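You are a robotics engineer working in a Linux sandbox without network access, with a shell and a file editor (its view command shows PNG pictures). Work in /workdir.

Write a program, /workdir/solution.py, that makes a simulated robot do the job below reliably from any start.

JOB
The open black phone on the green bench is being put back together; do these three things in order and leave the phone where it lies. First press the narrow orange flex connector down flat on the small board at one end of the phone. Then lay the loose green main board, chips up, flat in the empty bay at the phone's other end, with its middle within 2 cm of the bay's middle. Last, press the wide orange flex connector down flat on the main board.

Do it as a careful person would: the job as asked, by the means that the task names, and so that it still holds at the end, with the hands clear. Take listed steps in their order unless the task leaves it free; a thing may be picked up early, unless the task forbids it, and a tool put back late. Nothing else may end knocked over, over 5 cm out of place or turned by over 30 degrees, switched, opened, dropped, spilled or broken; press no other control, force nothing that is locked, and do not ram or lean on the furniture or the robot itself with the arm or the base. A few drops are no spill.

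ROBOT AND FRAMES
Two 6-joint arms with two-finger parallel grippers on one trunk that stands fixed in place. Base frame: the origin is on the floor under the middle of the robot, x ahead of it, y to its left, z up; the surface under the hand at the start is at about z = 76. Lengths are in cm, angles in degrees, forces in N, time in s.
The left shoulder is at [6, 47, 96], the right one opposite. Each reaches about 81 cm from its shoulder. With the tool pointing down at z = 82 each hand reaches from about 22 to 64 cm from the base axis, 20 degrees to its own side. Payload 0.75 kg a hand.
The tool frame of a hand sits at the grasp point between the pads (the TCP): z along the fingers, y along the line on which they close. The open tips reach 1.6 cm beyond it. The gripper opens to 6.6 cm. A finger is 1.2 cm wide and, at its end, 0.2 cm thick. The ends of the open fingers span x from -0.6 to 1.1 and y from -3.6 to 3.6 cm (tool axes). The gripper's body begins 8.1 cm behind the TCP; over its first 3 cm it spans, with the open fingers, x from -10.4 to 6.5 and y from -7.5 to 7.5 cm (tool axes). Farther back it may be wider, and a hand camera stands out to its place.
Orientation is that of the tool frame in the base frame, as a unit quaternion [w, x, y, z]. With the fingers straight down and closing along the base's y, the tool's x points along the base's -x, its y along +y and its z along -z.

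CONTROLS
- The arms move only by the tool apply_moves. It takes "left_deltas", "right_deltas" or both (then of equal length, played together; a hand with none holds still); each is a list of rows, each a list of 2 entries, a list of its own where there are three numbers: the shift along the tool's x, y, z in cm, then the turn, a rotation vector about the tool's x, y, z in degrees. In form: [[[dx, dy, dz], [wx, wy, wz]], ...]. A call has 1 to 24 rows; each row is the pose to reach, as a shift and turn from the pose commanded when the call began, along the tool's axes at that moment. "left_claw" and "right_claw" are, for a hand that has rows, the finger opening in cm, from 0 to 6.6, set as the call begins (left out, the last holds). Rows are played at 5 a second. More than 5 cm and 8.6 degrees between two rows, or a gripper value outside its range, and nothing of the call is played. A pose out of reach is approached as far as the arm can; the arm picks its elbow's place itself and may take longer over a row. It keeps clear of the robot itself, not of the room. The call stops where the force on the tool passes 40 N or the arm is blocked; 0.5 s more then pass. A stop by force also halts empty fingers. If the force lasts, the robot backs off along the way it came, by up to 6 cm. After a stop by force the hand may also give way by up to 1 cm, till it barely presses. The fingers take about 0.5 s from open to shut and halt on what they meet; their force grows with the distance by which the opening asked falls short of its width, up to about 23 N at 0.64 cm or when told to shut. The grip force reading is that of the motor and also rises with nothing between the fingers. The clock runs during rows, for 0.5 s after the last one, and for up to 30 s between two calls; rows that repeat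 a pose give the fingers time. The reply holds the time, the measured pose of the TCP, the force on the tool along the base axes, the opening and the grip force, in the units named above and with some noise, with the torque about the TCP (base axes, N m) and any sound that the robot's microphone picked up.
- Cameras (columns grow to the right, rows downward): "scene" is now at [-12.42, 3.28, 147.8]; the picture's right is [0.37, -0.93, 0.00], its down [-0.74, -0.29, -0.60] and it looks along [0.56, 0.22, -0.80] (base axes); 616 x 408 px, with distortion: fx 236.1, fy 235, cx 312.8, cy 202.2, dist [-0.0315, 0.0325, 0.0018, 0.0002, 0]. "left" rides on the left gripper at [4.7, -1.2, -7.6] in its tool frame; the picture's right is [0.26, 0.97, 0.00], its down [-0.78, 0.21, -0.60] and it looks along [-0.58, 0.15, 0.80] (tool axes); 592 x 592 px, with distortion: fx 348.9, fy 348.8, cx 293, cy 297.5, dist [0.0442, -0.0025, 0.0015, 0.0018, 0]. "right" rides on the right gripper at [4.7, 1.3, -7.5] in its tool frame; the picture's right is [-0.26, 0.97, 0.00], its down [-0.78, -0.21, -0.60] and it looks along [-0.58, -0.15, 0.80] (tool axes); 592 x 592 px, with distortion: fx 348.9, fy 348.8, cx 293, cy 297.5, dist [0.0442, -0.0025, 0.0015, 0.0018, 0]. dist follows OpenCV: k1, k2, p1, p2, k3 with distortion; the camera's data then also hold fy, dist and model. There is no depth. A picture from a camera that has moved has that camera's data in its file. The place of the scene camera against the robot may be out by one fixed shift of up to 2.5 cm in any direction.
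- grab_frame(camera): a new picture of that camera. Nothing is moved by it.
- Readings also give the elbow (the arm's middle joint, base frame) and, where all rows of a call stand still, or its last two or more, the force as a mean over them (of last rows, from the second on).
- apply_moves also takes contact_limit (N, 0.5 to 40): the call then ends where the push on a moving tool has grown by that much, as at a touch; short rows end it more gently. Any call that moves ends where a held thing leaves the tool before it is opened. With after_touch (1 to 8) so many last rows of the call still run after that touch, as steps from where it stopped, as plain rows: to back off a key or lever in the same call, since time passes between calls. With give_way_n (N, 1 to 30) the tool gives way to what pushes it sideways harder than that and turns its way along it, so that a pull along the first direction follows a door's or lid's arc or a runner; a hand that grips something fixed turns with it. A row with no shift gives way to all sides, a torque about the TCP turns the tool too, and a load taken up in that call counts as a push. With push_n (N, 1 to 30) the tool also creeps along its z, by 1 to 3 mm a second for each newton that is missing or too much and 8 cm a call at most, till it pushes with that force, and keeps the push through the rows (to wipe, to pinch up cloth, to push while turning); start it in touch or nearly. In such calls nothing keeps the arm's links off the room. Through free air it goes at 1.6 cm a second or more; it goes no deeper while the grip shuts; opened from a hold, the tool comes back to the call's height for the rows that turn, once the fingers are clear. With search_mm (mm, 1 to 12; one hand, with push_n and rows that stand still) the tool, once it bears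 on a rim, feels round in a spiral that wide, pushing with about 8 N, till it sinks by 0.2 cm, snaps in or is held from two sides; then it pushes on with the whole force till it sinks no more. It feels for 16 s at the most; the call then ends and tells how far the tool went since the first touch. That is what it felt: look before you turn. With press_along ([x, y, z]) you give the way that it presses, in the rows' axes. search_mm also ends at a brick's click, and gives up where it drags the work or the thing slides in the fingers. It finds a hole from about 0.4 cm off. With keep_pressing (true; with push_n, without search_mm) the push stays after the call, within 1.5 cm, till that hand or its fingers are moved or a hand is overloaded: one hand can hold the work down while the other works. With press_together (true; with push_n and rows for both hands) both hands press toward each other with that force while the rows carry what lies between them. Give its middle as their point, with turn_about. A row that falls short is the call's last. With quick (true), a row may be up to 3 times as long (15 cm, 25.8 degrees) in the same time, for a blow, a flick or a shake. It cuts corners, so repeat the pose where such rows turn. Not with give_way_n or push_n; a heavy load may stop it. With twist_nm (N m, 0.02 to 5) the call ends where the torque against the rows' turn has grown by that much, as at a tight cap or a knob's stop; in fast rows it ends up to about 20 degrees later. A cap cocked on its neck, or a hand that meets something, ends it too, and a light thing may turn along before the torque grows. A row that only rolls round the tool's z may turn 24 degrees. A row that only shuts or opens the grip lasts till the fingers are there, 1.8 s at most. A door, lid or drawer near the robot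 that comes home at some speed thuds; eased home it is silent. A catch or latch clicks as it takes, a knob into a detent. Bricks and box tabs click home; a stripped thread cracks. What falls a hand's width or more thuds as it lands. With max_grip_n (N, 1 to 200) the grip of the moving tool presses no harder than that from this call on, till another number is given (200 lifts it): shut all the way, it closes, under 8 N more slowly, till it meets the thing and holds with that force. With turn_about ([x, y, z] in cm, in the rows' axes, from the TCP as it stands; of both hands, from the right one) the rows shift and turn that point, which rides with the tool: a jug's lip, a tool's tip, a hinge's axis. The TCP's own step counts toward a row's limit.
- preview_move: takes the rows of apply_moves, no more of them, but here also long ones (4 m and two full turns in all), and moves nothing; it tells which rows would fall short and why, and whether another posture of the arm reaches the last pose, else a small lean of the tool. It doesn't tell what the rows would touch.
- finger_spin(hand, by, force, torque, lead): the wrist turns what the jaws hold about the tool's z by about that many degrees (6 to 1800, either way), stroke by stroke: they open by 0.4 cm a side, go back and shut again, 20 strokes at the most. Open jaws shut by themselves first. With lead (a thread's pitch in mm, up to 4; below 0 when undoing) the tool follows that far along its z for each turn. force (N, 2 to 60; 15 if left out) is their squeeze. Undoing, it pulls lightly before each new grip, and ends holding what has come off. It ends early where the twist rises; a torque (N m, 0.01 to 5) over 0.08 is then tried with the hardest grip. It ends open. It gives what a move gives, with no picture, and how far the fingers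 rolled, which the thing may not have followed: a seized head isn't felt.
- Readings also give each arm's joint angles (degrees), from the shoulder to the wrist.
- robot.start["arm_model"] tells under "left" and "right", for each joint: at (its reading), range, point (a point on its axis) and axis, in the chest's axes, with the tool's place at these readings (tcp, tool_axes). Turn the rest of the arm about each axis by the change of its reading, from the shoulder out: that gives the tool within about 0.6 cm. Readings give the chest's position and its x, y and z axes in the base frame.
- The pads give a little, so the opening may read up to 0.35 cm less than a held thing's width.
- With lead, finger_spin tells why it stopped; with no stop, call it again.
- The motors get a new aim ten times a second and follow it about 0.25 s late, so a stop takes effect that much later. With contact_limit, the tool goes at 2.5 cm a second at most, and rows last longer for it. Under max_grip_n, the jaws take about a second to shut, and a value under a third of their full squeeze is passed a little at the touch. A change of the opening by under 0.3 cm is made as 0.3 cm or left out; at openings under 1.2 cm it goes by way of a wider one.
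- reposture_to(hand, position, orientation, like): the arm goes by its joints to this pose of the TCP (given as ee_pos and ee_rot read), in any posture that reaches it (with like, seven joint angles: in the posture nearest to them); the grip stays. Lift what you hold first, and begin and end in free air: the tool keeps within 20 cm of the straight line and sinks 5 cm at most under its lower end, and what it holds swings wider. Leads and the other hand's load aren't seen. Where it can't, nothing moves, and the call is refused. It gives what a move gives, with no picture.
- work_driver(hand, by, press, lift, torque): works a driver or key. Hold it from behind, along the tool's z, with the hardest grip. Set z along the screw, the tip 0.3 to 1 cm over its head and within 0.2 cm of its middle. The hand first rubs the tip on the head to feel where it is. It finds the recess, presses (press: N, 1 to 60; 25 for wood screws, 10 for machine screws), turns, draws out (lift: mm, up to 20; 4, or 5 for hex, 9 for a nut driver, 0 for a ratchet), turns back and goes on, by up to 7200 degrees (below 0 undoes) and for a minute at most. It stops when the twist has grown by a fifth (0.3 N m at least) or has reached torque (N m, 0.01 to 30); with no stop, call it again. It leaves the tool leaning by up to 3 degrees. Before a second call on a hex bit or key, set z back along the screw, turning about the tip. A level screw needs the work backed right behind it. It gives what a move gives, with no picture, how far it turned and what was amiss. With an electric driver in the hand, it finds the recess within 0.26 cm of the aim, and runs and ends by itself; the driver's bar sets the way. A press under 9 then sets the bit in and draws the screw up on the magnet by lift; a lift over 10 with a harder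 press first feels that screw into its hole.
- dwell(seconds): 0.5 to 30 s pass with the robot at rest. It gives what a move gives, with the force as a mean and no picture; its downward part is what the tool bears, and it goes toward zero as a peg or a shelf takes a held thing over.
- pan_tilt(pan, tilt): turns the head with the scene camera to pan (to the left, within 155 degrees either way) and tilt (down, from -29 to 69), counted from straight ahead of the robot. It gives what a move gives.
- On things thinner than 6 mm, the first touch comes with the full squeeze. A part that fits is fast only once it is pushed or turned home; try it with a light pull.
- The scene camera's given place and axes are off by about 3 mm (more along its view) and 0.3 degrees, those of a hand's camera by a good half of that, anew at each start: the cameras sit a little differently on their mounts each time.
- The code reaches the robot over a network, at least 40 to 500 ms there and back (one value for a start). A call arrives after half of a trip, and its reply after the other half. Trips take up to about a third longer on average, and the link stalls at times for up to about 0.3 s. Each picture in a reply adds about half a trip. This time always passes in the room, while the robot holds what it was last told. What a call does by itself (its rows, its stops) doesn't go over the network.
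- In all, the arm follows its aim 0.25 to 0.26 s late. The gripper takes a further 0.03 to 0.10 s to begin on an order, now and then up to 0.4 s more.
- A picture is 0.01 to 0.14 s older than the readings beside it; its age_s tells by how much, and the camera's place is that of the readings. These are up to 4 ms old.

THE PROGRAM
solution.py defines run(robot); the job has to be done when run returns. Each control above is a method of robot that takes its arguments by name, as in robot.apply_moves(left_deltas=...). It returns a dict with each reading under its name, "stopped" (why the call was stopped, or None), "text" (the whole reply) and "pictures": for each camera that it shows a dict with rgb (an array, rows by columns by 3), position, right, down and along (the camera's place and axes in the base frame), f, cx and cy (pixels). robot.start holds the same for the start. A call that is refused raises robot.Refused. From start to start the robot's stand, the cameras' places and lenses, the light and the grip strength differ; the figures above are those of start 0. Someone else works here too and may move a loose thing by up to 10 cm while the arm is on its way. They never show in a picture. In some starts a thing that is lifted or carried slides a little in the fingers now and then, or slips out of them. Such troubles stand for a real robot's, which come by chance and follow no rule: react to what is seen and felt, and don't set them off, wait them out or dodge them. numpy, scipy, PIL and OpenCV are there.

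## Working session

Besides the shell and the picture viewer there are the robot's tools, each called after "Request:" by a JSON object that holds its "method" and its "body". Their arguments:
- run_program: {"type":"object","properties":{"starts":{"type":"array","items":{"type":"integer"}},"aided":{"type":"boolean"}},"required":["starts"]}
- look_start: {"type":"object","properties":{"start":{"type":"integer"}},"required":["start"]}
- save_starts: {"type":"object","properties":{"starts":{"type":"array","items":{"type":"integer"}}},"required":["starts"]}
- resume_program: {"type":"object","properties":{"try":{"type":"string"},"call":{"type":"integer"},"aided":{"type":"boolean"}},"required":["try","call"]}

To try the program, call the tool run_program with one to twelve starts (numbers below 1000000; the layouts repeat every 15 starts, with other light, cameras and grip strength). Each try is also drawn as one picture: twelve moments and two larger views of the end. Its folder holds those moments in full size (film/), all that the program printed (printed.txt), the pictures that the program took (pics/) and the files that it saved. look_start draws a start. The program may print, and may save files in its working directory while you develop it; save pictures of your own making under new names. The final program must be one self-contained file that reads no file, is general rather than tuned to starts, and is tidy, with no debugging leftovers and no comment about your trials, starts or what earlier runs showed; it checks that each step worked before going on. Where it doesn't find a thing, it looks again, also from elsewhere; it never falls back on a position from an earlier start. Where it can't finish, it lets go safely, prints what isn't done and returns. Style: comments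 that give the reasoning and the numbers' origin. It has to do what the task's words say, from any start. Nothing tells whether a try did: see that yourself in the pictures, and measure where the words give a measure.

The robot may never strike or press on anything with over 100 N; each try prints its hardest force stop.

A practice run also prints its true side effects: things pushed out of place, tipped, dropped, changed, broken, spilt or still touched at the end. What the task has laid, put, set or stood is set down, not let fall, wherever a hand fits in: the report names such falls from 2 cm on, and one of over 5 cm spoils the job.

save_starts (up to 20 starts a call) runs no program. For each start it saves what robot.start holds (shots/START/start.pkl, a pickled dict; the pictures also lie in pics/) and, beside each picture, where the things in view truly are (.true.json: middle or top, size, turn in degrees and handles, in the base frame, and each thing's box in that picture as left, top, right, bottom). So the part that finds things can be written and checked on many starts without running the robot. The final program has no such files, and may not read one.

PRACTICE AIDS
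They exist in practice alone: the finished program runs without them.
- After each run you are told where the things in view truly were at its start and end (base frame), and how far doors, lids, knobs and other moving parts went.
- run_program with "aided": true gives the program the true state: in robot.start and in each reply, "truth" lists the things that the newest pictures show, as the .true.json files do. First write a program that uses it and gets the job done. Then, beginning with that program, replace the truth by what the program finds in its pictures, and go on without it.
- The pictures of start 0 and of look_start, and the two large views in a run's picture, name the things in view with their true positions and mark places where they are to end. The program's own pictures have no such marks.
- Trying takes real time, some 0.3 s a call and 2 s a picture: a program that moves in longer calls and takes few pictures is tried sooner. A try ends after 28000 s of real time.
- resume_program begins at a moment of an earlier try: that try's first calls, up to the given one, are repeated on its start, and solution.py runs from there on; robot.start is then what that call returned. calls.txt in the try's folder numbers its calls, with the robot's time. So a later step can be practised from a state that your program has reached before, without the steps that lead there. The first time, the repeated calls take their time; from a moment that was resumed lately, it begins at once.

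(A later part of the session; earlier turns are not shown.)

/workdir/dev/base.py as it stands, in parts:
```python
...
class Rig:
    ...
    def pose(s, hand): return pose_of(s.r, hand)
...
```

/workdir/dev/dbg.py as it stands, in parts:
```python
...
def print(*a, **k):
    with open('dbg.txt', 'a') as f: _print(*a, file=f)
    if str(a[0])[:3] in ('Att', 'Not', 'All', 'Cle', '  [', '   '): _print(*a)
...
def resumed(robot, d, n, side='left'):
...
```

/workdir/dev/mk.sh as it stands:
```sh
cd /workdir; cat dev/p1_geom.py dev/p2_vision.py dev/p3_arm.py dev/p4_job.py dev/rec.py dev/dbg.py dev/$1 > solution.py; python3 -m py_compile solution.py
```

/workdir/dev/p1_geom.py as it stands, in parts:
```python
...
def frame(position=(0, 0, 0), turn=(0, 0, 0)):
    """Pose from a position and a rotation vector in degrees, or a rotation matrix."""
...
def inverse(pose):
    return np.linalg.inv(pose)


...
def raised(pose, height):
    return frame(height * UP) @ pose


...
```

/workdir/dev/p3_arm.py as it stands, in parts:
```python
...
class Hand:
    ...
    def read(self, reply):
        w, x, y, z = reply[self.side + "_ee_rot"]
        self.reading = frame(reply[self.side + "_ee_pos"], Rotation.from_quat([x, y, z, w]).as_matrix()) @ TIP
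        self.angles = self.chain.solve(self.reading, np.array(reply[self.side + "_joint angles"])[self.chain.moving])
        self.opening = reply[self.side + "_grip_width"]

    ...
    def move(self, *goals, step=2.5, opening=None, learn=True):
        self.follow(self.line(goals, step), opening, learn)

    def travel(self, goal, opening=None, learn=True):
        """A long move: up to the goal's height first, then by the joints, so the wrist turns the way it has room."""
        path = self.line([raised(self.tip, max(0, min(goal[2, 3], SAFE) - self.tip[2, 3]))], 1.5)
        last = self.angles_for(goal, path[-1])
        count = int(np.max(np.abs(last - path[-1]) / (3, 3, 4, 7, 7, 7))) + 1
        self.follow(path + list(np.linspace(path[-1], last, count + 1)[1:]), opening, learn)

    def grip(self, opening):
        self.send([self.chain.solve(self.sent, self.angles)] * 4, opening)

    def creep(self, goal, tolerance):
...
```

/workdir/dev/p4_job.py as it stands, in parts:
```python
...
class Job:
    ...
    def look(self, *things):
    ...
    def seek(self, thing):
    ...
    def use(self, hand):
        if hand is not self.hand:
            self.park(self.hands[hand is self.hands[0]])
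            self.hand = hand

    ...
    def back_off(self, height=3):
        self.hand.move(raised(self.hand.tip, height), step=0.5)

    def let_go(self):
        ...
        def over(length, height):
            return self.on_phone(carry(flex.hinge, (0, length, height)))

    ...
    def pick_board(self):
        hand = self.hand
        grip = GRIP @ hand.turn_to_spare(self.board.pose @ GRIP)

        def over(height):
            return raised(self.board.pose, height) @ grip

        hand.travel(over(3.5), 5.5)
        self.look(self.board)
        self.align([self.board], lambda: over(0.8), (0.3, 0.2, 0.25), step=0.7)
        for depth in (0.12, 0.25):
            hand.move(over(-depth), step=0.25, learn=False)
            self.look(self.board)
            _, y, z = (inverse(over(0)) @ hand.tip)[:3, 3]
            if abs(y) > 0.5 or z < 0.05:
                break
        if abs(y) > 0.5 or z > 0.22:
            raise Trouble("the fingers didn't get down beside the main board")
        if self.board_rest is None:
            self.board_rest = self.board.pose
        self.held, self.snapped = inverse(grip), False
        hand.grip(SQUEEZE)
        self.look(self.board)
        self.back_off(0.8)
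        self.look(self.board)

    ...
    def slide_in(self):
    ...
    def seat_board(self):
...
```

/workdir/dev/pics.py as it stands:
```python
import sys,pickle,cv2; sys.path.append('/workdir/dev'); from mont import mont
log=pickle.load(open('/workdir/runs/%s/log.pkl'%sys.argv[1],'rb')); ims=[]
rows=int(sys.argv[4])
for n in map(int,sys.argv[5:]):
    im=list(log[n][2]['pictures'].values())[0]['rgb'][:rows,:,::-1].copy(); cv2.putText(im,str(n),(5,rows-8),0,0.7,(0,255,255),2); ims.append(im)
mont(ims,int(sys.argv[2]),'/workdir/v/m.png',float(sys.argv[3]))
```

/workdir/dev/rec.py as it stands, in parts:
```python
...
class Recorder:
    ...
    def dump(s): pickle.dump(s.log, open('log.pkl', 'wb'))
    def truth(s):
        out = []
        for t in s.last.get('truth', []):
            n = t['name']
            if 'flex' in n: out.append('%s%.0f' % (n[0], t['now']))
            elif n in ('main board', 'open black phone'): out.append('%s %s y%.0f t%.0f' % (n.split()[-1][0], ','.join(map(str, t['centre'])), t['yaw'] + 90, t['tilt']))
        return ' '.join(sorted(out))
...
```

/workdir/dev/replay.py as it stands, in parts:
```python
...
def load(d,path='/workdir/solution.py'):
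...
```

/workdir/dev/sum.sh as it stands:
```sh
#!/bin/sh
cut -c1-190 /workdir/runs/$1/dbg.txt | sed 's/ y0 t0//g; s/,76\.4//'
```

```bash
cd /workdir && grep -n "ANGLE narr" runs/036_start31/dbg.txt | cut -c1-50; cat > dev/f5.py <<'E'
PLACES = [(49.5, 8.5, 20), (41, 24, -35), (42, 23.5, 150)]
def run(robot):
    job, rb = resumed(robot, '036_start31', N0)
    try:
        job.hand = None; job.use(job.hands[0]); h = job.hand
        job.seek(job.phone); job.seek(job.board); job.pick_board(); old = job.board_rest
        for x, y, yaw in PLACES:
            try:
                z = job.phone.pose[2, 3]
                h.move(raised(h.tip, 4))
                goal = lambda dz: frame((x, y, z + dz), (0, 0, yaw)) @ inverse(job.held)
                h.travel(goal(4)); h.move(goal(1.2)); h.move(goal(0.3), step=0.3, learn=False)
            except Trouble as t: print('    trouble placing', t)
            h.grip(5.2); job.held = None; job.back_off(); job.look()
            print('    PUT', x, y, rb.truth()); job.board.pose = old
            for attempt in range(3):
                try:
                    job.let_go(); job.seek(job.phone); job.seek(job.board)
                    job.pick_board(); print('    picked', rb.truth()); break
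                except Trouble as t: print('    trouble', t, rb.truth())
            else: break
        job.slide_in(); job.seat_board()
    finally: rb.dump()
E
N=$(grep "ANGLE narr" runs/036_start31/dbg.txt | cut -d' ' -f1); echo "N0 = $N" >> dev/f5.py; sh dev/mk.sh f5.py; echo $N
```

```text
9:17 34s ANGLE narr 1.8 | b 42.0,14.0,77.4 y0 t0 n
17
```

Request:
{"method": "resume_program", "body": {"try": "036_start31", "call": 17, "aided": true}}

```text
start 31: the program crashed; ended at 160 s after 75 calls; force stops 0; side effects: none; picture: runs/037_start31/film.png
truly, at the start (base frame, cm): narrow flex connector middle [44.0, -8.5, 76.8], turned to 22.0 degrees (shut 0.0, open 100.0); main board middle [42.0, 14.0, 77.4], turned -90.0 degrees; main board bay top [43.0, 3.6, 76.3], turned -89.0 degrees; wide flex connector middle [43.1, 1.7, 76.9], turned to 24.0 degrees (shut 0.0, open 100.0); charging board middle [42.4, -9.1, 76.5], turned -90.0 degrees; ceramic soldering tile middle [42.0, 14.0, 76.6], turned -90.0 degrees; open black phone middle [43.0, -2.0, 76.4], turned -90.0 degrees; alcohol dabber pot middle [53.5, 22.5, 78.6], turned -90.0 degrees; flux swab middle [44.1, -31.0, 76.3], turned -4.0 degrees; warmer dial middle [60.5, -9.5, 79.8], turned to 0.0 degrees (shut 0.0, open 270.0); flux jar lid middle [55.0, -27.0, 78.8], turned -90.0 degrees; warmer switch middle [61.1, -14.8, 79.8], turned to -11.0 degrees (shut -11.0, open 11.0); flux jar middle [55.0, -27.0, 77.5], turned -90.0 degrees; opening pick middle [53.9, 30.1, 76.1], turned 10.0 degrees; opening pick middle [54.8, 33.7, 76.1], turned -40.0 degrees; opening pick middle [54.4, 37.0, 76.1], turned -90.0 degrees
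truly, at the end (base frame, cm): main board bay top [43.0, 3.6, 76.3], turned -88.0 degrees; wide flex connector middle [43.1, 1.7, 76.9], turned to 24.0 degrees (shut 0.0, open 100.0); ceramic soldering tile middle [42.3, 13.1, 76.6], turned -92.0 degrees; open black phone middle [43.0, -2.0, 76.4], turned -90.0 degrees; charging board middle [42.4, -9.1, 76.5], turned -90.0 degrees; bench drawer middle [51.3, -4.2, 65.9], slid to 0.0 (shut 0.0, open 32.0); alcohol dabber pot middle [53.5, 22.5, 78.6], turned -90.0 degrees; warmer dial middle [60.5, -9.5, 79.8], turned to 0.0 degrees (shut 0.0, open 270.0); flux swab middle [44.1, -31.0, 76.3], turned -4.0 degrees; warmer switch middle [61.1, -14.8, 79.8], turned to -11.0 degrees (shut -11.0, open 11.0); cell tester middle [68.0, 15.5, 77.2], turned -90.0 degrees; flux jar lid middle [55.0, -27.0, 78.8], turned -90.0 degrees; screen warmer middle [68.0, -7.0, 80.5], turned -90.0 degrees; flux jar middle [55.0, -27.0, 77.5], turned -90.0 degrees; board brush middle [62.4, 30.3, 76.4], turned -10.0 degrees; screen cloth middle [76.4, 29.2, 76.1], its own corners [[70.9, 34.1, 76.2], [71.9, 24.2, 76.1], [81.8, 24.4, 76.1], [80.8, 34.3, 76.1]], 100% lying open
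truly, parts that move: narrow flex connector turns from 0 (shut) to 100 (open) degrees: 22 at the start, 1 to 22 on the way, 1.3 at the end; wide flex connector turns from 0 (shut) to 100 (open) degrees: 24 at the start, 24 to 24 on the way, 24 at the end; warmer dial turns from 0 (shut) to 270 (open) degrees: 0 at the start, 0 to 0 on the way, 0 at the end; warmer switch turns from -11 (shut) to 11 (open) degrees: -11 at the start, -11 to -11 on the way, -11 at the end; bench drawer slides from 0 (shut) to 320 (open) mm: 0 at the start, 0 to 0 on the way, 0 at the end; test button slides from 0 (shut) to 2 (open) mm: -0 at the start, -0 to -0 on the way, -0 at the end; power key slides from 0 (shut) to 1 (open) mm: -0 at the start, -0 to -0 on the way, -0 at the end
    PUT 49.5 8.5 b 49.9,8.3,76.2 y16 t0 n1 p 43.0,-2.0,76.4 y0 t0 w24
    trouble the fingers didn't get down beside the main board b 49.9,8.3,76.2 y16 t0 n1 p 43.0,-2.0,76.4 y0 t0 w24
    trouble the main board isn't between the fingers b 50.2,8.0,76.2 y19 t0 n1 p 43.0,-2.0,76.4 y0 t0 w24
    trouble the main board isn't between the fingers b 50.5,7.5,76.2 y20 t0 n1 p 43.0,-2.0,76.4 y0 t0 w24
Traceback (most recent call last):
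  File "solution.py", line 1052, in run
    job.slide_in(); job.seat_board()
    ~~~~~~~~~~~~^^
  File "solution.py", line 978, in g
    r = f(self, *a, **k)
  File "solution.py", line 817, in slide_in
    self.look(*things)
    ~~~~~~~~~^^^^^^^^^
  File "solution.py", line 978, in g
    r = f(self, *a, **k)
  File "solution.py", line 632, in look
    raise Trouble(f"the {thing.name} isn't where it was")
<run_path>.Trouble: the main board isn't where it was
```

```bash
cd /workdir && sh dev/sum.sh 037_start31 | sed 's/ n[0-9] / /; s/ w2[0-9]//; s/skew.*|/|/' | cut -c1-130 | tail -n +9 | head -60
```

```text
40 80s look tipB [4.79 -7.13 1.68] | b 49.9,8.3,76.2 y16 t0 p 43.0,-2.0
    PUT 49.5 8.5 b 49.9,8.3,76.2 y16 t0 p 43.0,-2.0
42 83s seek phone [43.08 -1.81 75.99] [0. -0. 4.22] | b 49.9,8.3,76.2 y16 t0 p 43.0,-2.0
52 105s look tipB [-1.13 0.94 9. ] | b 49.9,8.3,76.2 y16 t0 p 43.0,-2.0
52 105s seek main board [49.67 8.23 75.9 ] [-0.32 0.08 19.78] | b 49.9,8.3,76.2 y16 t0 p 43.0,-2.0
52 105s == pick_board | b 49.9,8.3,76.2 y16 t0 p 43.0,-2.0
54 107s look tipB [-2.66 -0.15 3.59] | b 49.9,8.3,76.2 y16 t0 p 43.0,-2.0
56 110s look miss [0.06 0.05 -0.08 0. -0.01 -0.08] | b 49.9,8.3,76.2 y16 t0 p 43.0,-2.0
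58 112s look tipB [-2.44 -0.25 0.28] | b 49.9,8.3,76.2 y16 t0 p 43.0,-2.0
60 115s look tipB [-2.44 -0.23 0.23] | b 49.9,8.3,76.2 y16 t0 p 43.0,-2.0
    trouble the fingers didn't get down beside the main board b 49.9,8.3,76.2 y16 t0 p 43.0,-2.0
63 121s seek phone [43.12 -1.79 75.97] [-0. -0. 4.21] | b 49.9,8.3,76.2 y16 t0 p 43.0,-2.0
65 124s seek main board [49.66 8.25 75.91] [0.04 0.14 19.75] | b 49.9,8.3,76.2 y16 t0 p 43.0,-2.0
65 124s == pick_board | b 49.9,8.3,76.2 y16 t0 p 43.0,-2.0
67 128s look tipB [-2.63 -0.07 3.46] | b 49.9,8.3,76.2 y16 t0 p 43.0,-2.0
69 130s look miss [0.04 0.13 -0.07 0.14 0.17 -0.04] | b 49.9,8.3,76.2 y16 t0 p 43.0,-2.0
71 132s look tipB [-2.45 -0.11 0.23] | b 49.9,8.3,76.2 y16 t0 p 43.0,-2.0
73 134s look tipB [-2.45 -0.13 0.21] | b 49.9,8.3,76.2 y16 t0 p 43.0,-2.0
    trouble the main board isn't between the fingers b 50.2,8.0,76.2 y19 t0 p 43.0,-2.0
78 142s seek phone [43.09 -1.82 75.98] [-0. -0. 4.22] | b 50.2,8.0,76.2 y19 t0 p 43.0,-2.0
80 145s seek main board [49.94 8.02 75.91] [0.01 0.29 22.68] | b 50.2,8.0,76.2 y19 t0 p 43.0,-2.0
80 145s == pick_board | b 50.2,8.0,76.2 y19 t0 p 43.0,-2.0
82 149s look tipB [-2.66 0.07 3.65] | b 50.2,8.0,76.2 y19 t0 p 43.0,-2.0
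84 151s look miss [0.09 0.09 0.18 0.16 -0.26 0.1 ] | b 50.2,8.0,76.2 y19 t0 p 43.0,-2.0
86 154s look tipB [-2.44 -0.2 0.23] | b 50.2,8.0,76.2 y19 t0 p 43.0,-2.0
88 156s look tipB [-2.46 -0.17 0.13] | b 50.2,8.0,76.2 y19 t0 p 43.0,-2.0
    trouble the main board isn't between the fingers b 50.5,7.5,76.2 y20 t0 p 43.0,-2.0
90 157s == slide_in | b 50.5,7.5,76.2 y20 t0 p 43.0,-2.0
```

```bash
cd /workdir && python3 - <<'E'
import pickle,numpy as np
log=pickle.load(open('runs/037_start31/log.pkl','rb'))
for n in list(range(24,30))+list(range(53,61))+list(range(68,75)):
    name,kw,r=log[n]
    if name=='apply_moves': print(n,r['left_ee_pos'],r['left_contact_force'],r['left_joint angles'], r['text'][:0], len(kw['left_deltas']))
print(log[59][2]['text'][:600])
E
python3 dev/pics.py 037_start31 3 0.7 592 44 46 48 50 60 73
```

```text
24 [39.06, 13.84, 82.17] [3.4, -4.1, -0.5] [45.4, 32.8, 0.0, 89.1, -0.9, 57.9, -130.2]  7
26 [39.09, 13.87, 79.56] [9.5, -9.7, -1.4] [45.3, 35.6, 0.0, 89.9, -0.7, 54.2, -130.6]  8
28 [39.01, 13.97, 78.77] [3.5, -3.4, 1.0] [45.3, 36.4, 0.0, 90.1, -0.8, 53.5, -130.7]  8
53 [47.04, 7.24, 81.11] [-5.2, 5.3, -0.5] [44.4, 54.8, 0.0, 49.3, -0.8, 75.6, -115.7]  9
55 [47.06, 7.4, 78.41] [-12.4, 11.3, 0.1] [44.2, 57.1, 0.0, 50.2, -0.8, 72.7, -115.8]  9
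57 [47.26, 7.23, 77.82] [7.7, -6.7, 0.9] [44.2, 57.6, 0.0, 50.4, -0.7, 71.3, -115.9]  9
59 [47.25, 7.26, 77.78] [-5.6, 4.8, 2.3] [44.2, 57.8, 0.0, 50.0, -0.7, 71.7, -115.9]  7
68 [47.08, 7.3, 78.41] [-0.9, -0.5, -1.3] [44.3, 57.0, 0.0, 50.3, -0.8, 72.4, -115.8]  8
70 [47.22, 7.36, 77.78] [6.1, -4.9, -0.3] [44.1, 57.7, 0.0, 50.3, -0.8, 71.7, -116.0]  8
72 [47.24, 7.34, 77.76] [6.5, -6.4, 3.3] [44.1, 57.7, 0.0, 50.4, -0.6, 71.5, -116.1]  6
74 [47.27, 7.31, 77.76] [13.8, -13.0, 3.1] [44.1, 57.6, 0.0, 50.4, -0.6, 71.4, -116.2]  4
clock: 114.6
left_ee_pos: [47.25, 7.26, 77.78]
left_ee_rot: [0.0, 0.985, 0.171, 0.007]
left_contact_force: [-5.6, 4.8, 2.3]
left_wrist_torque: [0.04, -0.09, -0.03]
left_grip_width: 5.47
left_gripper_force: 0.0
left_joint angles: [44.2, 57.8, 0.0, 50.0, -0.7, 71.7, -115.9]
left_elbow: [26.51, 27.1, 106.89]
right_ee_pos: [31.54, -27.14, 97.98]
right_ee_rot: [-0.006, 1.0, 0.0, 0.005]
right_contact_force: [-0.2, -0.7, -0.6]
right_wrist_torque: [-0.01, 0.0, 0.0]
right_grip_width: 6.61
right_gripper_force: 0.2
right_joint angles: [37.7, -5.1, 0.0, 111.5, 0.2, 72.7, -142.4]
right_elbow: [8.59, -45.0,
```

View /workdir/v/m.png

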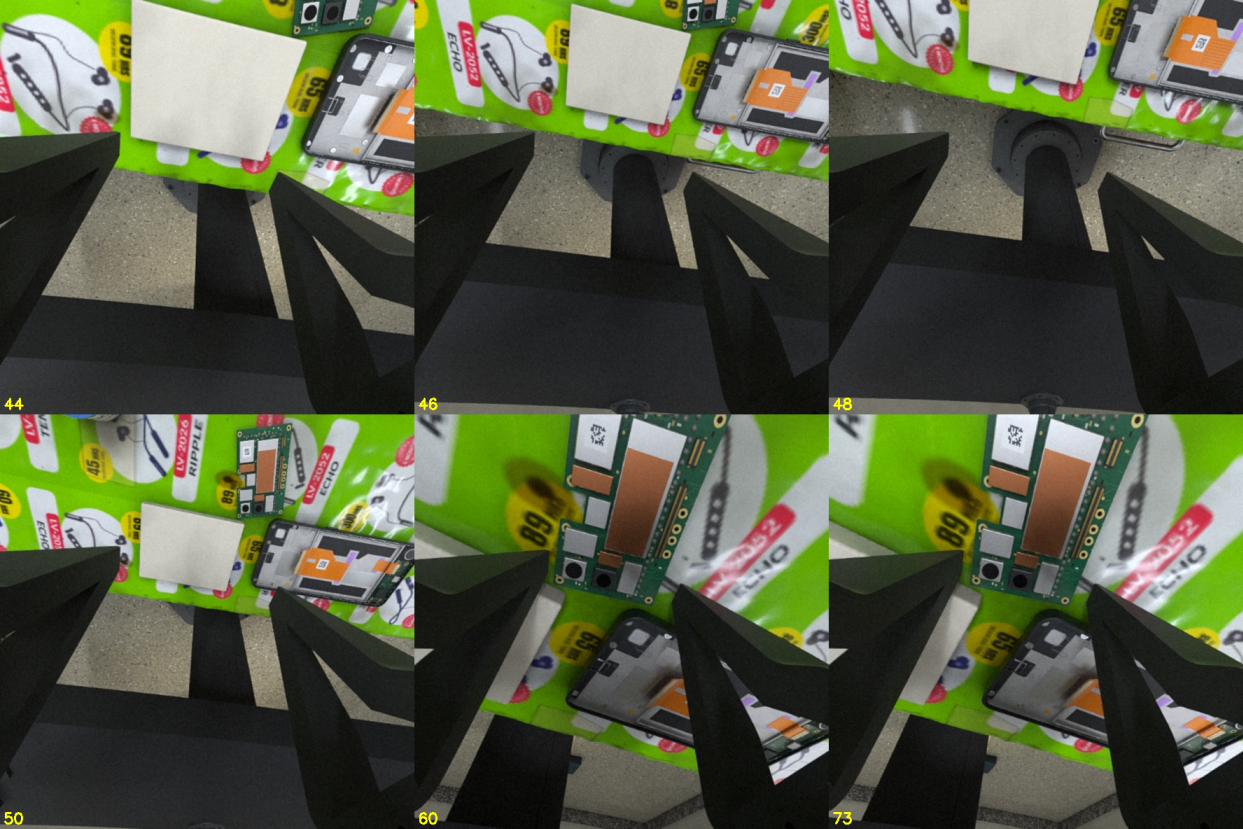

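```bash
cd /workdir && sed -i 's/^PLACES.*/PLACES = [(51.3, 7.0, 10), (41, 24.5, -35), (42, 24, 150)]/' dev/f5.py && sh dev/mk.sh f5.py
```

```text
(no output)
```

Request:
{"method": "resume_program", "body": {"try": "036_start31", "call": 17, "aided": true}}

```text
start 31: the program ran to its end; ended at 314 s after 188 calls; force stops 0; side effects: none; picture: runs/038_start31/film.png
truly, at the start (base frame, cm): narrow flex connector middle [44.0, -8.5, 76.8], turned to 22.0 degrees (shut 0.0, open 100.0); main board middle [42.0, 14.0, 77.4], turned -90.0 degrees; main board bay top [43.0, 3.6, 76.3], turned -89.0 degrees; wide flex connector middle [43.1, 1.7, 76.9], turned to 24.0 degrees (shut 0.0, open 100.0); charging board middle [42.4, -9.1, 76.5], turned -90.0 degrees; ceramic soldering tile middle [42.0, 14.0, 76.6], turned -90.0 degrees; open black phone middle [43.0, -2.0, 76.4], turned -90.0 degrees; alcohol dabber pot middle [53.5, 22.5, 78.6], turned -90.0 degrees; flux swab middle [44.1, -31.0, 76.3], turned -4.0 degrees; warmer dial middle [60.5, -9.5, 79.8], turned to 0.0 degrees (shut 0.0, open 270.0); flux jar lid middle [55.0, -27.0, 78.8], turned -90.0 degrees; warmer switch middle [61.1, -14.8, 79.8], turned to -11.0 degrees (shut -11.0, open 11.0); flux jar middle [55.0, -27.0, 77.5], turned -90.0 degrees; opening pick middle [53.9, 30.1, 76.1], turned 10.0 degrees; opening pick middle [54.8, 33.7, 76.1], turned -40.0 degrees; opening pick middle [54.4, 37.0, 76.1], turned -90.0 degrees
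truly, at the end (base frame, cm): narrow flex connector middle [44.0, -8.4, 76.6], turned to 1.5 degrees (shut 0.0, open 100.0); main board middle [43.2, 3.8, 76.5], turned -90.0 degrees; main board bay top [43.2, 3.8, 76.3], turned -89.0 degrees; wide flex connector middle [43.3, 1.3, 77.3], turned to 86.8 degrees (shut 0.0, open 100.0); open black phone middle [43.1, -1.8, 76.4], turned -91.0 degrees; power key middle [47.0, 0.0, 76.4], slid to -0.0 (shut 0.0, open 0.1); ceramic soldering tile middle [42.0, 14.0, 76.6], turned -90.0 degrees; charging board middle [42.4, -8.9, 76.5], turned -91.0 degrees; bench drawer middle [51.3, -4.2, 65.9], slid to 0.0 (shut 0.0, open 32.0); warmer dial middle [60.5, -9.5, 79.8], turned to 0.0 degrees (shut 0.0, open 270.0); alcohol dabber pot middle [53.5, 22.5, 78.6], turned -90.0 degrees; flux swab middle [44.1, -31.0, 76.3], turned -4.0 degrees; warmer switch middle [61.1, -14.8, 79.8], turned to -11.0 degrees (shut -11.0, open 11.0); screen warmer middle [68.0, -7.0, 80.5], turned -90.0 degrees; flux jar lid middle [55.0, -27.0, 78.8], turned -90.0 degrees; cell tester middle [68.0, 15.5, 77.2], turned -90.0 degrees
truly, parts that move: narrow flex connector turns from 0 (shut) to 100 (open) degrees: 22 at the start, 1.3 to 22 on the way, 1.5 at the end; wide flex connector turns from 0 (shut) to 100 (open) degrees: 24 at the start, 24 to 86.8 on the way, 86.8 at the end; warmer dial turns from 0 (shut) to 270 (open) degrees: 0 at the start, 0 to 0 on the way, 0 at the end; warmer switch turns from -11 (shut) to 11 (open) degrees: -11 at the start, -11 to -11 on the way, -11 at the end; power key slides from 0 (shut) to 1 (open) mm: -0 at the start, -0 to -0 on the way, -0 at the end; bench drawer slides from 0 (shut) to 320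 (open) mm: 0 at the start, 0 to 0 on the way, 0 at the end; test button slides from 0 (shut) to 2 (open) mm: -0 at the start, -0 to -0 on the way, -0 at the end
    PUT 51.3 7.0 b 51.5,6.8,76.2 y6 t0 n1 p 43.0,-2.0,76.4 y0 t0 w24
    picked b 51.5,6.7,76.5 y6 t0 n1 p 43.0,-2.0,76.4 y0 t0 w24
    trouble placing a joint of the left arm would reach its stop
    PUT 41 24.5 b 51.4,6.8,76.2 y7 t0 n1 p 43.0,-2.0,76.4 y0 t0 w24
    trouble the fingers didn't get down beside the main board b 51.4,6.8,76.2 y7 t0 n1 p 43.0,-2.0,76.4 y0 t0 w24
    trouble the fingers didn't get down beside the main board b 51.4,6.8,76.2 y7 t0 n1 p 43.0,-2.0,76.4 y0 t0 w24
    picked b 51.5,6.8,76.9 y8 t0 n1 p 43.0,-2.0,76.4 y0 t0 w24
    PUT 42 24 b 41.7,24.2,76.2 y146 t0 n1 p 43.0,-2.0,76.4 y0 t0 w24
    picked b 41.8,24.1,77.0 y147 t0 n1 p 43.0,-2.0,76.4 y0 t0 w24
  [202] heard: snap
```

```bash
cd /workdir && sh dev/sum.sh 038_start31 | sed 's/ n[0-9] / /; s/ w2[0-9]//; s/skew.*|/|/; s/ p 43.0,-2.0//' | cut -c1-130 | tail -n +10 | head -36; python3 - <<'E'
import pickle,numpy as np
log=pickle.load(open('/workdir/runs/038_start31/log.pkl','rb'))
print(log[0][2]['arm_model']['left']['range'])
for n in list(range(48,90)):
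    name,kw,r=log[n]
    if name=='apply_moves': print(n,r['left_ee_pos'],r['left_contact_force'],r['left_joint angles'], len(kw['left_deltas']))
E
```

```text
    PUT 51.3 7.0 b 51.5,6.8,76.2 y6 t0
43 86s seek phone [43.09 -1.82 76.01] [-0. -0. 4.33] | b 51.5,6.8,76.2 y6 t0
53 107s look tipB [-2.64 2.52 9.14] | b 51.5,6.8,76.2 y6 t0
53 107s seek main board [51.43 6.92 75.89] [-0.24 0.23 10.05] | b 51.5,6.8,76.2 y6 t0
53 107s == pick_board | b 51.5,6.8,76.2 y6 t0
55 110s look tipB [-2.47 -0.05 3.23] | b 51.5,6.8,76.2 y6 t0
57 113s look miss [-0.12 0.11 -0.14 0.1 0.09 -0.02] | b 51.5,6.8,76.2 y6 t0
59 115s look tipB [-2.44 -0.14 0.07] | b 51.5,6.8,76.2 y6 t0
61 117s look tipB [-2.48 -0.02 0.03] | b 51.5,6.8,76.2 y6 t0
63 119s look held 4.41 [0.03 -0.03 -0.01] [-0.06 0.06 -0.24] | b 51.6,6.8,76.2 y6 t0
65 121s look held 4.41 [0.03 -0.03 -0.01] [-0.06 0.08 -0.22] | b 51.5,6.7,76.5 y6 t0
    picked b 51.5,6.7,76.5 y6 t0
    trouble placing a joint of the left arm would reach its stop
69 127s look tipB [-2.74 0.11 6.22] | b 51.4,6.8,76.2 y7 t0
    PUT 41 24.5 b 51.4,6.8,76.2 y7 t0
71 131s seek phone [43.11 -1.8 76. ] [-0. 0. 4.23] | b 51.4,6.8,76.2 y7 t0
81 153s look tipB [-2.41 2.38 9.27] | b 51.4,6.8,76.2 y7 t0
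81 153s seek main board [51.29 6.91 75.89] [-0.19 0.18 10.85] | b 51.4,6.8,76.2 y7 t0
81 153s == pick_board | b 51.4,6.8,76.2 y7 t0
83 155s look tipB [-2.37 -0.06 3.19] | b 51.4,6.8,76.2 y7 t0
85 157s look miss [0.11 0.09 -0.21 0.2 -0.13 0.05] | b 51.4,6.8,76.2 y7 t0
87 160s look tipB [-2.55 -0.15 0.14] | b 51.4,6.8,76.2 y7 t0
89 162s look tipB [-2.44 -0.21 0.39] | b 51.4,6.8,76.2 y7 t0
    trouble the fingers didn't get down beside the main board b 51.4,6.8,76.2 y7 t0
92 168s seek phone [43.13 -1.8 76.01] [0. 0. 4.22] | b 51.4,6.8,76.2 y7 t0
94 172s seek main board [51.3 6.89 75.91] [-0.35 0.07 10.9 ] | b 51.4,6.8,76.2 y7 t0
94 172s == pick_board | b 51.4,6.8,76.2 y7 t0
96 175s look tipB [-2.47 -0.07 3.54] | b 51.4,6.8,76.2 y7 t0
98 177s look miss [-0.05 0.03 -0.24 0.11 0.09 0.1 ] | b 51.4,6.8,76.2 y7 t0
100 180s look tipB [-2.39 -0.18 0.27] | b 51.4,6.8,76.2 y7 t0
102 182s look tipB [-2.44 -0.11 0.27] | b 51.4,6.8,76.2 y7 t0
    trouble the fingers didn't get down beside the main board b 51.4,6.8,76.2 y7 t0
105 188s seek phone [43.11 -1.81 76.01] [0. 0. 4.26] | b 51.4,6.8,76.2 y7 t0
107 192s seek main board [51.31 6.88 75.91] [-0.1 0.08 10.93] | b 51.4,6.8,76.2 y7 t0
107 192s == pick_board | b 51.4,6.8,76.2 y7 t0
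109 195s look tipB [-2.32 -0.01 3.36] | b 51.4,6.8,76.2 y7 t0
[[-175.0, 175.0], [-104.0, 70.0], [0.0, 0.0], [2.0, 178.0], [-175.0, 175.0], [-105.0, 126.0], [-175.0, 175.0]]
48 [36.91, 13.1, 94.7] [9.0, -8.6, 2.6] [48.0, 21.3, 0.0, 82.4, -0.9, 75.5, -131.8] 7
50 [46.76, 13.11, 94.79] [-17.0, 13.9, -7.0] [40.1, 37.2, 0.0, 55.8, -0.9, 86.6, -140.0] 12
52 [48.24, 9.05, 86.55] [1.1, -0.7, 0.1] [42.2, 50.5, 0.0, 47.1, -0.8, 82.1, -137.9] 10
54 [48.71, 6.43, 80.66] [-13.5, 13.1, -2.5] [43.7, 61.8, 0.0, 36.5, -0.7, 81.8, -126.1] 9
56 [48.78, 6.42, 78.47] [1.0, -1.7, 0.3] [43.7, 63.2, 0.0, 37.9, -0.7, 78.7, -126.1] 8
58 [48.75, 6.4, 77.67] [8.2, -8.5, 0.0] [43.7, 63.6, 0.0, 38.6, -0.6, 77.4, -126.1] 9
60 [48.7, 6.47, 77.57] [-13.1, 13.3, 0.8] [43.7, 63.9, 0.0, 38.2, -0.7, 78.0, -126.1] 6
62 [48.71, 6.45, 77.58] [-0.4, 0.4, 0.9] [43.7, 63.9, 0.0, 38.1, -0.7, 77.9, -126.1] 4
64 [48.66, 6.43, 77.89] [21.9, -19.5, -2.9] [43.7, 63.8, 0.0, 37.8, -0.5, 78.6, -126.1] 6
66 [48.53, 6.49, 81.41] [-0.1, -0.1, -2.2] [43.8, 61.7, 0.0, 35.1, -0.5, 84.0, -126.1] 6
67 [48.56, 6.46, 81.52] [-13.3, 13.3, -3.1] [43.8, 61.7, 0.0, 34.9, -0.5, 84.1, -126.1] 4
68 [48.53, 6.48, 84.12] [15.1, -14.1, -0.3] [43.8, 61.3, 0.0, 30.7, -0.5, 89.1, -126.1] 11
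70 [39.77, 1.23, 86.23] [17.0, -22.6, 1.0] [54.0, 51.1, 0.0, 46.6, -1.3, 82.1, -125.9] 13
72 [40.6, 14.01, 87.05] [0.1, -0.5, -2.3] [43.9, 29.5, 0.0, 84.5, -0.8, 64.8, -135.6] 16
74 [40.42, 14.18, 94.91] [0.7, -0.6, 0.3] [43.9, 24.5, 0.0, 76.9, -0.8, 77.8, -135.8] 7
76 [36.71, 13.13, 94.8] [-4.9, 3.9, -4.0] [48.2, 21.0, 0.0, 82.7, -0.9, 75.6, -131.4] 7
78 [46.68, 13.01, 94.65] [-8.0, 6.1, -4.5] [40.1, 37.2, 0.0, 56.0, -0.7, 86.3, -140.0] 12
80 [48.3, 8.88, 86.68] [14.7, -13.6, 3.6] [42.3, 50.6, 0.0, 46.7, -0.8, 82.0, -137.7] 10
82 [48.67, 6.39, 80.71] [19.4, -17.8, 0.6] [43.8, 61.3, 0.0, 37.4, -0.7, 81.1, -125.4] 9
84 [48.43, 6.35, 78.54] [-15.0, 13.8, -0.3] [44.0, 62.5, 0.0, 39.2, -0.6, 78.2, -125.2] 8
86 [48.53, 6.28, 77.7] [-6.7, 4.7, 1.1] [43.9, 63.6, 0.0, 38.7, -0.6, 77.6, -125.2] 9
88 [48.62, 6.24, 77.95] [-24.6, 25.0, 2.8] [43.9, 63.6, 0.0, 38.1, -0.7, 78.0, -125.2] 5
```

```bash
cd /workdir && python3 - <<'E'
p='dev/p4_job.py'; s=open(p).read()
old=s[s.index("        for depth in (0.12, 0.25):"):s.index("        if abs(y) > 0.5 or z > 0.22:")]
new='''        for attempt in range(3):
            if attempt:
                hand.creep(over(-0.05), np.array([0.25, 0.25, 0.07, 2, 2, 2]))
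            else:
                hand.move(over(-0.12), step=0.25, learn=False)
            self.look(self.board)
            _, y, z = (inverse(over(0)) @ hand.tip)[:3, 3]
            if abs(y) > 0.5 or z < 0.06:
                break
'''
s=s.replace(old,new)
open(p,'w').write(s)
E
sed -i 's/^PLACES.*/PLACES = [(49.5, 8.5, 20), (51.3, 7.0, 10), (51.3, 7.0, 10), (43, 24.5, -15)]/; s/job.board.pose = old/job.board.pose = frame((x, y, 76))/' dev/f5.py && sh dev/mk.sh f5.py
```

```text
(no output)
```

Request:
{"method": "resume_program", "body": {"try": "036_start31", "call": 17, "aided": true}}

```text
start 31: the program ran to its end; ended at 248 s after 146 calls; force stops 0; side effects: none; picture: runs/039_start31/film.png
truly, at the start (base frame, cm): narrow flex connector middle [44.0, -8.5, 76.8], turned to 22.0 degrees (shut 0.0, open 100.0); main board middle [42.0, 14.0, 77.4], turned -90.0 degrees; main board bay top [43.0, 3.6, 76.3], turned -89.0 degrees; wide flex connector middle [43.1, 1.7, 76.9], turned to 24.0 degrees (shut 0.0, open 100.0); charging board middle [42.4, -9.1, 76.5], turned -90.0 degrees; ceramic soldering tile middle [42.0, 14.0, 76.6], turned -90.0 degrees; open black phone middle [43.0, -2.0, 76.4], turned -90.0 degrees; alcohol dabber pot middle [53.5, 22.5, 78.6], turned -90.0 degrees; flux swab middle [44.1, -31.0, 76.3], turned -4.0 degrees; warmer dial middle [60.5, -9.5, 79.8], turned to 0.0 degrees (shut 0.0, open 270.0); flux jar lid middle [55.0, -27.0, 78.8], turned -90.0 degrees; warmer switch middle [61.1, -14.8, 79.8], turned to -11.0 degrees (shut -11.0, open 11.0); flux jar middle [55.0, -27.0, 77.5], turned -90.0 degrees; opening pick middle [53.9, 30.1, 76.1], turned 10.0 degrees; opening pick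 middle [54.8, 33.7, 76.1], turned -40.0 degrees; opening pick middle [54.4, 37.0, 76.1], turned -90.0 degrees
truly, at the end (base frame, cm): narrow flex connector middle [44.0, -8.4, 76.6], turned to 1.5 degrees (shut 0.0, open 100.0); main board middle [43.1, 3.8, 76.5], turned -90.0 degrees; main board bay top [43.1, 3.8, 76.3], turned -89.0 degrees; wide flex connector middle [43.1, 1.4, 77.3], turned to 72.3 degrees (shut 0.0, open 100.0); open black phone middle [43.0, -1.8, 76.4], turned -90.0 degrees; power key middle [46.9, 0.1, 76.4], slid to -0.0 (shut 0.0, open 0.1); ceramic soldering tile middle [41.8, 14.1, 76.6], turned -91.0 degrees; charging board middle [42.4, -8.9, 76.5], turned -90.0 degrees; bench drawer middle [51.3, -4.2, 65.9], slid to 0.0 (shut 0.0, open 32.0); warmer dial middle [60.5, -9.5, 79.8], turned to 0.0 degrees (shut 0.0, open 270.0); alcohol dabber pot middle [53.5, 22.5, 78.6], turned -90.0 degrees; flux swab middle [44.1, -31.0, 76.3], turned -4.0 degrees; warmer switch middle [61.1, -14.8, 79.8], turned to -11.0 degrees (shut -11.0, open 11.0); screen warmer middle [68.0, -7.0, 80.5], turned -90.0 degrees; flux jar lid middle [55.0, -27.0, 78.8], turned -90.0 degrees; cell tester middle [68.0, 15.5, 77.2], turned -90.0 degrees
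truly, parts that move: narrow flex connector turns from 0 (shut) to 100 (open) degrees: 22 at the start, 1.3 to 22 on the way, 1.5 at the end; wide flex connector turns from 0 (shut) to 100 (open) degrees: 24 at the start, 23.5 to 72.4 on the way, 72.3 at the end; warmer dial turns from 0 (shut) to 270 (open) degrees: 0 at the start, 0 to 0 on the way, 0 at the end; warmer switch turns from -11 (shut) to 11 (open) degrees: -11 at the start, -11 to -11 on the way, -11 at the end; power key slides from 0 (shut) to 1 (open) mm: -0 at the start, -0 to -0 on the way, -0 at the end; bench drawer slides from 0 (shut) to 320 (open) mm: 0 at the start, 0 to 0 on the way, 0 at the end
    PUT 49.5 8.5 b 49.8,8.3,76.2 y16 t0 n1 p 43.0,-2.0,76.4 y0 t0 w24
    picked b 49.7,8.3,76.5 y16 t0 n1 p 43.1,-2.1,76.5 y-1 t1 w24
    PUT 51.3 7.0 b 51.5,6.9,76.2 y6 t0 n1 p 43.1,-1.9,76.4 y0 t0 w24
    picked b 51.5,6.8,76.6 y6 t1 n1 p 43.1,-1.9,76.4 y0 t0 w24
    PUT 51.3 7.0 b 51.4,6.8,76.2 y6 t0 n1 p 43.1,-1.9,76.4 y0 t0 w24
    picked b 51.3,6.9,76.9 y7 t0 n1 p 43.1,-1.9,76.4 y0 t0 w24
    PUT 43 24.5 b 43.1,24.2,76.2 y-19 t0 n1 p 43.1,-1.9,76.4 y0 t0 w24
    picked b 43.2,24.0,77.3 y-19 t0 n1 p 43.1,-1.9,76.4 y0 t0 w24
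  [160] heard: snap
```

```bash
cd /workdir && sh dev/sum.sh 039_start31 | sed 's/ n[0-9] / /; s/ w2[0-9]//; s/skew.*|/|/; s/ p 43.0,-2.0//' | grep -v "seek\|==" | cut -c1-100 | head -44
```

```text
25 57s look tipB [-2.49 -0.17 3.49] | b 42.0,14.0,77.4
27 59s look miss [0.1 0. -0. 0.09 -0. -0.01] | b 42.0,14.0,77.4
29 62s look tipB [-2.53 -0.06 0. ] | b 42.0,14.0,77.4
31 64s look held 4.41 [0.04 -0.02 -0.02] [-0.1 0.07 -0.75] | b 42.0,13.9,77.4 y1 t0
33 65s look held 4.41 [0.04 -0.03 -0.02] [-0.11 0.07 -0.77] | b 42.0,13.8,78.2 y0 t1
40 79s look tipB [4.73 -6.84 0.89] | b 49.8,8.3,76.2 y16 t0
    PUT 49.5 8.5 b 49.8,8.3,76.2 y16 t0
46 89s look tipB [-2.43 -0.16 3.44] | b 49.8,8.3,76.2 y16 t0
48 91s look miss [-0.1 0.12 -0.2 0.21 0.19 0.09] | b 49.8,8.3,76.2 y16 t0
50 94s look tipB [-2.41 -0.25 0.32] | b 49.8,8.3,76.2 y16 t0
57 99s look tipB [-2.54 -0.05 0.02] | b 49.8,8.3,76.2 y16 t0
59 100s look held 4.41 [0.07 -0.03 0. ] [-0.03 -0.1 -0.58] | b 49.8,8.2,76.2 y16 t0
61 102s look held 4.41 [0.07 -0.03 0. ] [-0.07 -0.07 -0.55] | b 49.7,8.3,76.5 y16 t0 p 43.1,-2.1,76.
    picked b 49.7,8.3,76.5 y16 t0 p 43.1,-2.1,76.5 y-1 t1
68 115s look tipB [-1.32 -1.54 2.41] | b 51.5,6.9,76.2 y6 t0 p 43.1,-1.9
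    PUT 51.3 7.0 b 51.5,6.9,76.2 y6 t0 p 43.1,-1.9
75 128s look tipB [-2.43 -0.14 3.58] | b 51.5,6.9,76.2 y6 t0 p 43.1,-1.9
77 130s look miss [0.1 0.01 0.25 -0.03 -0.01 0.16] | b 51.5,6.9,76.2 y6 t0 p 43.1,-1.9
79 132s look tipB [-2.55 -0.15 0.01] | b 51.5,6.9,76.2 y6 t0 p 43.1,-1.9
81 134s look held 4.41 [0.16 -0.03 -0.04] [0.18 0.09 -0.21] | b 51.6,6.7,76.2 y6 t0 p 43.1,-1.9
83 136s look held 4.41 [0.16 -0.03 -0.04] [0.11 0.13 -0.21] | b 51.5,6.8,76.6 y6 t1 p 43.1,-1.9
    picked b 51.5,6.8,76.6 y6 t1 p 43.1,-1.9
90 148s look tipB [-2.73 0.04 2.38] | b 51.4,6.8,76.2 y6 t0 p 43.1,-1.9
    PUT 51.3 7.0 b 51.4,6.8,76.2 y6 t0 p 43.1,-1.9
97 160s look tipB [-2.35 -0.04 3.46] | b 51.4,6.8,76.2 y6 t0 p 43.1,-1.9
99 162s look miss [0.07 0.08 0.05 0.07 -0.06 -0.16] | b 51.4,6.8,76.2 y6 t0 p 43.1,-1.9
101 165s look tipB [-2.58 -0.06 0.01] | b 51.4,6.8,76.2 y6 t0 p 43.1,-1.9
103 166s look held 4.41 [0.1 -0.03 -0.01] [-0.06 0.03 -0.59] | b 51.4,6.8,76.2 y7 t0 p 43.1,-1.9
105 168s look held 4.41 [0.1 -0.03 -0.01] [-0.04 0.01 -0.57] | b 51.3,6.9,76.9 y7 t0 p 43.1,-1.9
    picked b 51.3,6.9,76.9 y7 t0 p 43.1,-1.9
112 184s look tipB [-7.36 19.89 2.98] | b 43.1,24.2,76.2 y-19 t0 p 43.1,-1.9
    PUT 43 24.5 b 43.1,24.2,76.2 y-19 t0 p 43.1,-1.9
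118 198s look tipB [-2.53 -0.29 3.63] | b 43.1,24.2,76.2 y-19 t0 p 43.1,-1.9
120 201s look miss [0.13 0. -0.04 0.25 0.2 -0.02] | b 43.1,24.2,76.2 y-19 t0 p 43.1,-1.9
122 203s look tipB [-2.67 -0.03 0.01] | b 43.1,24.2,76.2 y-19 t0 p 43.1,-1.9
124 205s look held 4.41 [0.21 -0.02 -0.03] [-0.15 0.13 -0.32] | b 43.2,24.1,76.2 y-19 t0 p 43.1,-1.9
126 207s look held 4.41 [0.21 -0.02 -0.03] [-0.1 0.06 -0.32] | b 43.2,24.0,77.3 y-19 t0 p 43.1,-1.9
    picked b 43.2,24.0,77.3 y-19 t0 p 43.1,-1.9
128 211s look tip [-3.12 7.87 1.67] edge [-0.39 5.64 1.33] [8.89 0.3 0.42] | b 42.7,6.0,77.8 y0 t9 p
130 214s look miss [0.03 -0.25 0.19 -0.52 -0.34 0.05] edge [-0.11 5.05 1.03] [8.6 0.41 -0.08] | b 43
132 216s look miss [-0.12 0.04 0.06 -0.07 0.27 0.14] edge [0.02 4.64 0.59] [8.12 -0.22 -0.12] | b 43
134 218s look miss [0. -0.17 0.04 -0.39 -0.12 -0.34] edge [-0.08 3.94 0.59] [8.53 0.22 0.32] | b 43.
136 220s look miss [-0.03 -0.04 0.38 -0.19 0.33 -0.08] edge [-0.07 3.54 0.5 ] [4.18 -0.15 0.09] | b 
138 222s look miss [-0.06 0.06 0.09 0.09 0.18 0.03] edge [-0.04 3.44 0.79] [3.85 0.03 -0.03] | b 43.
```

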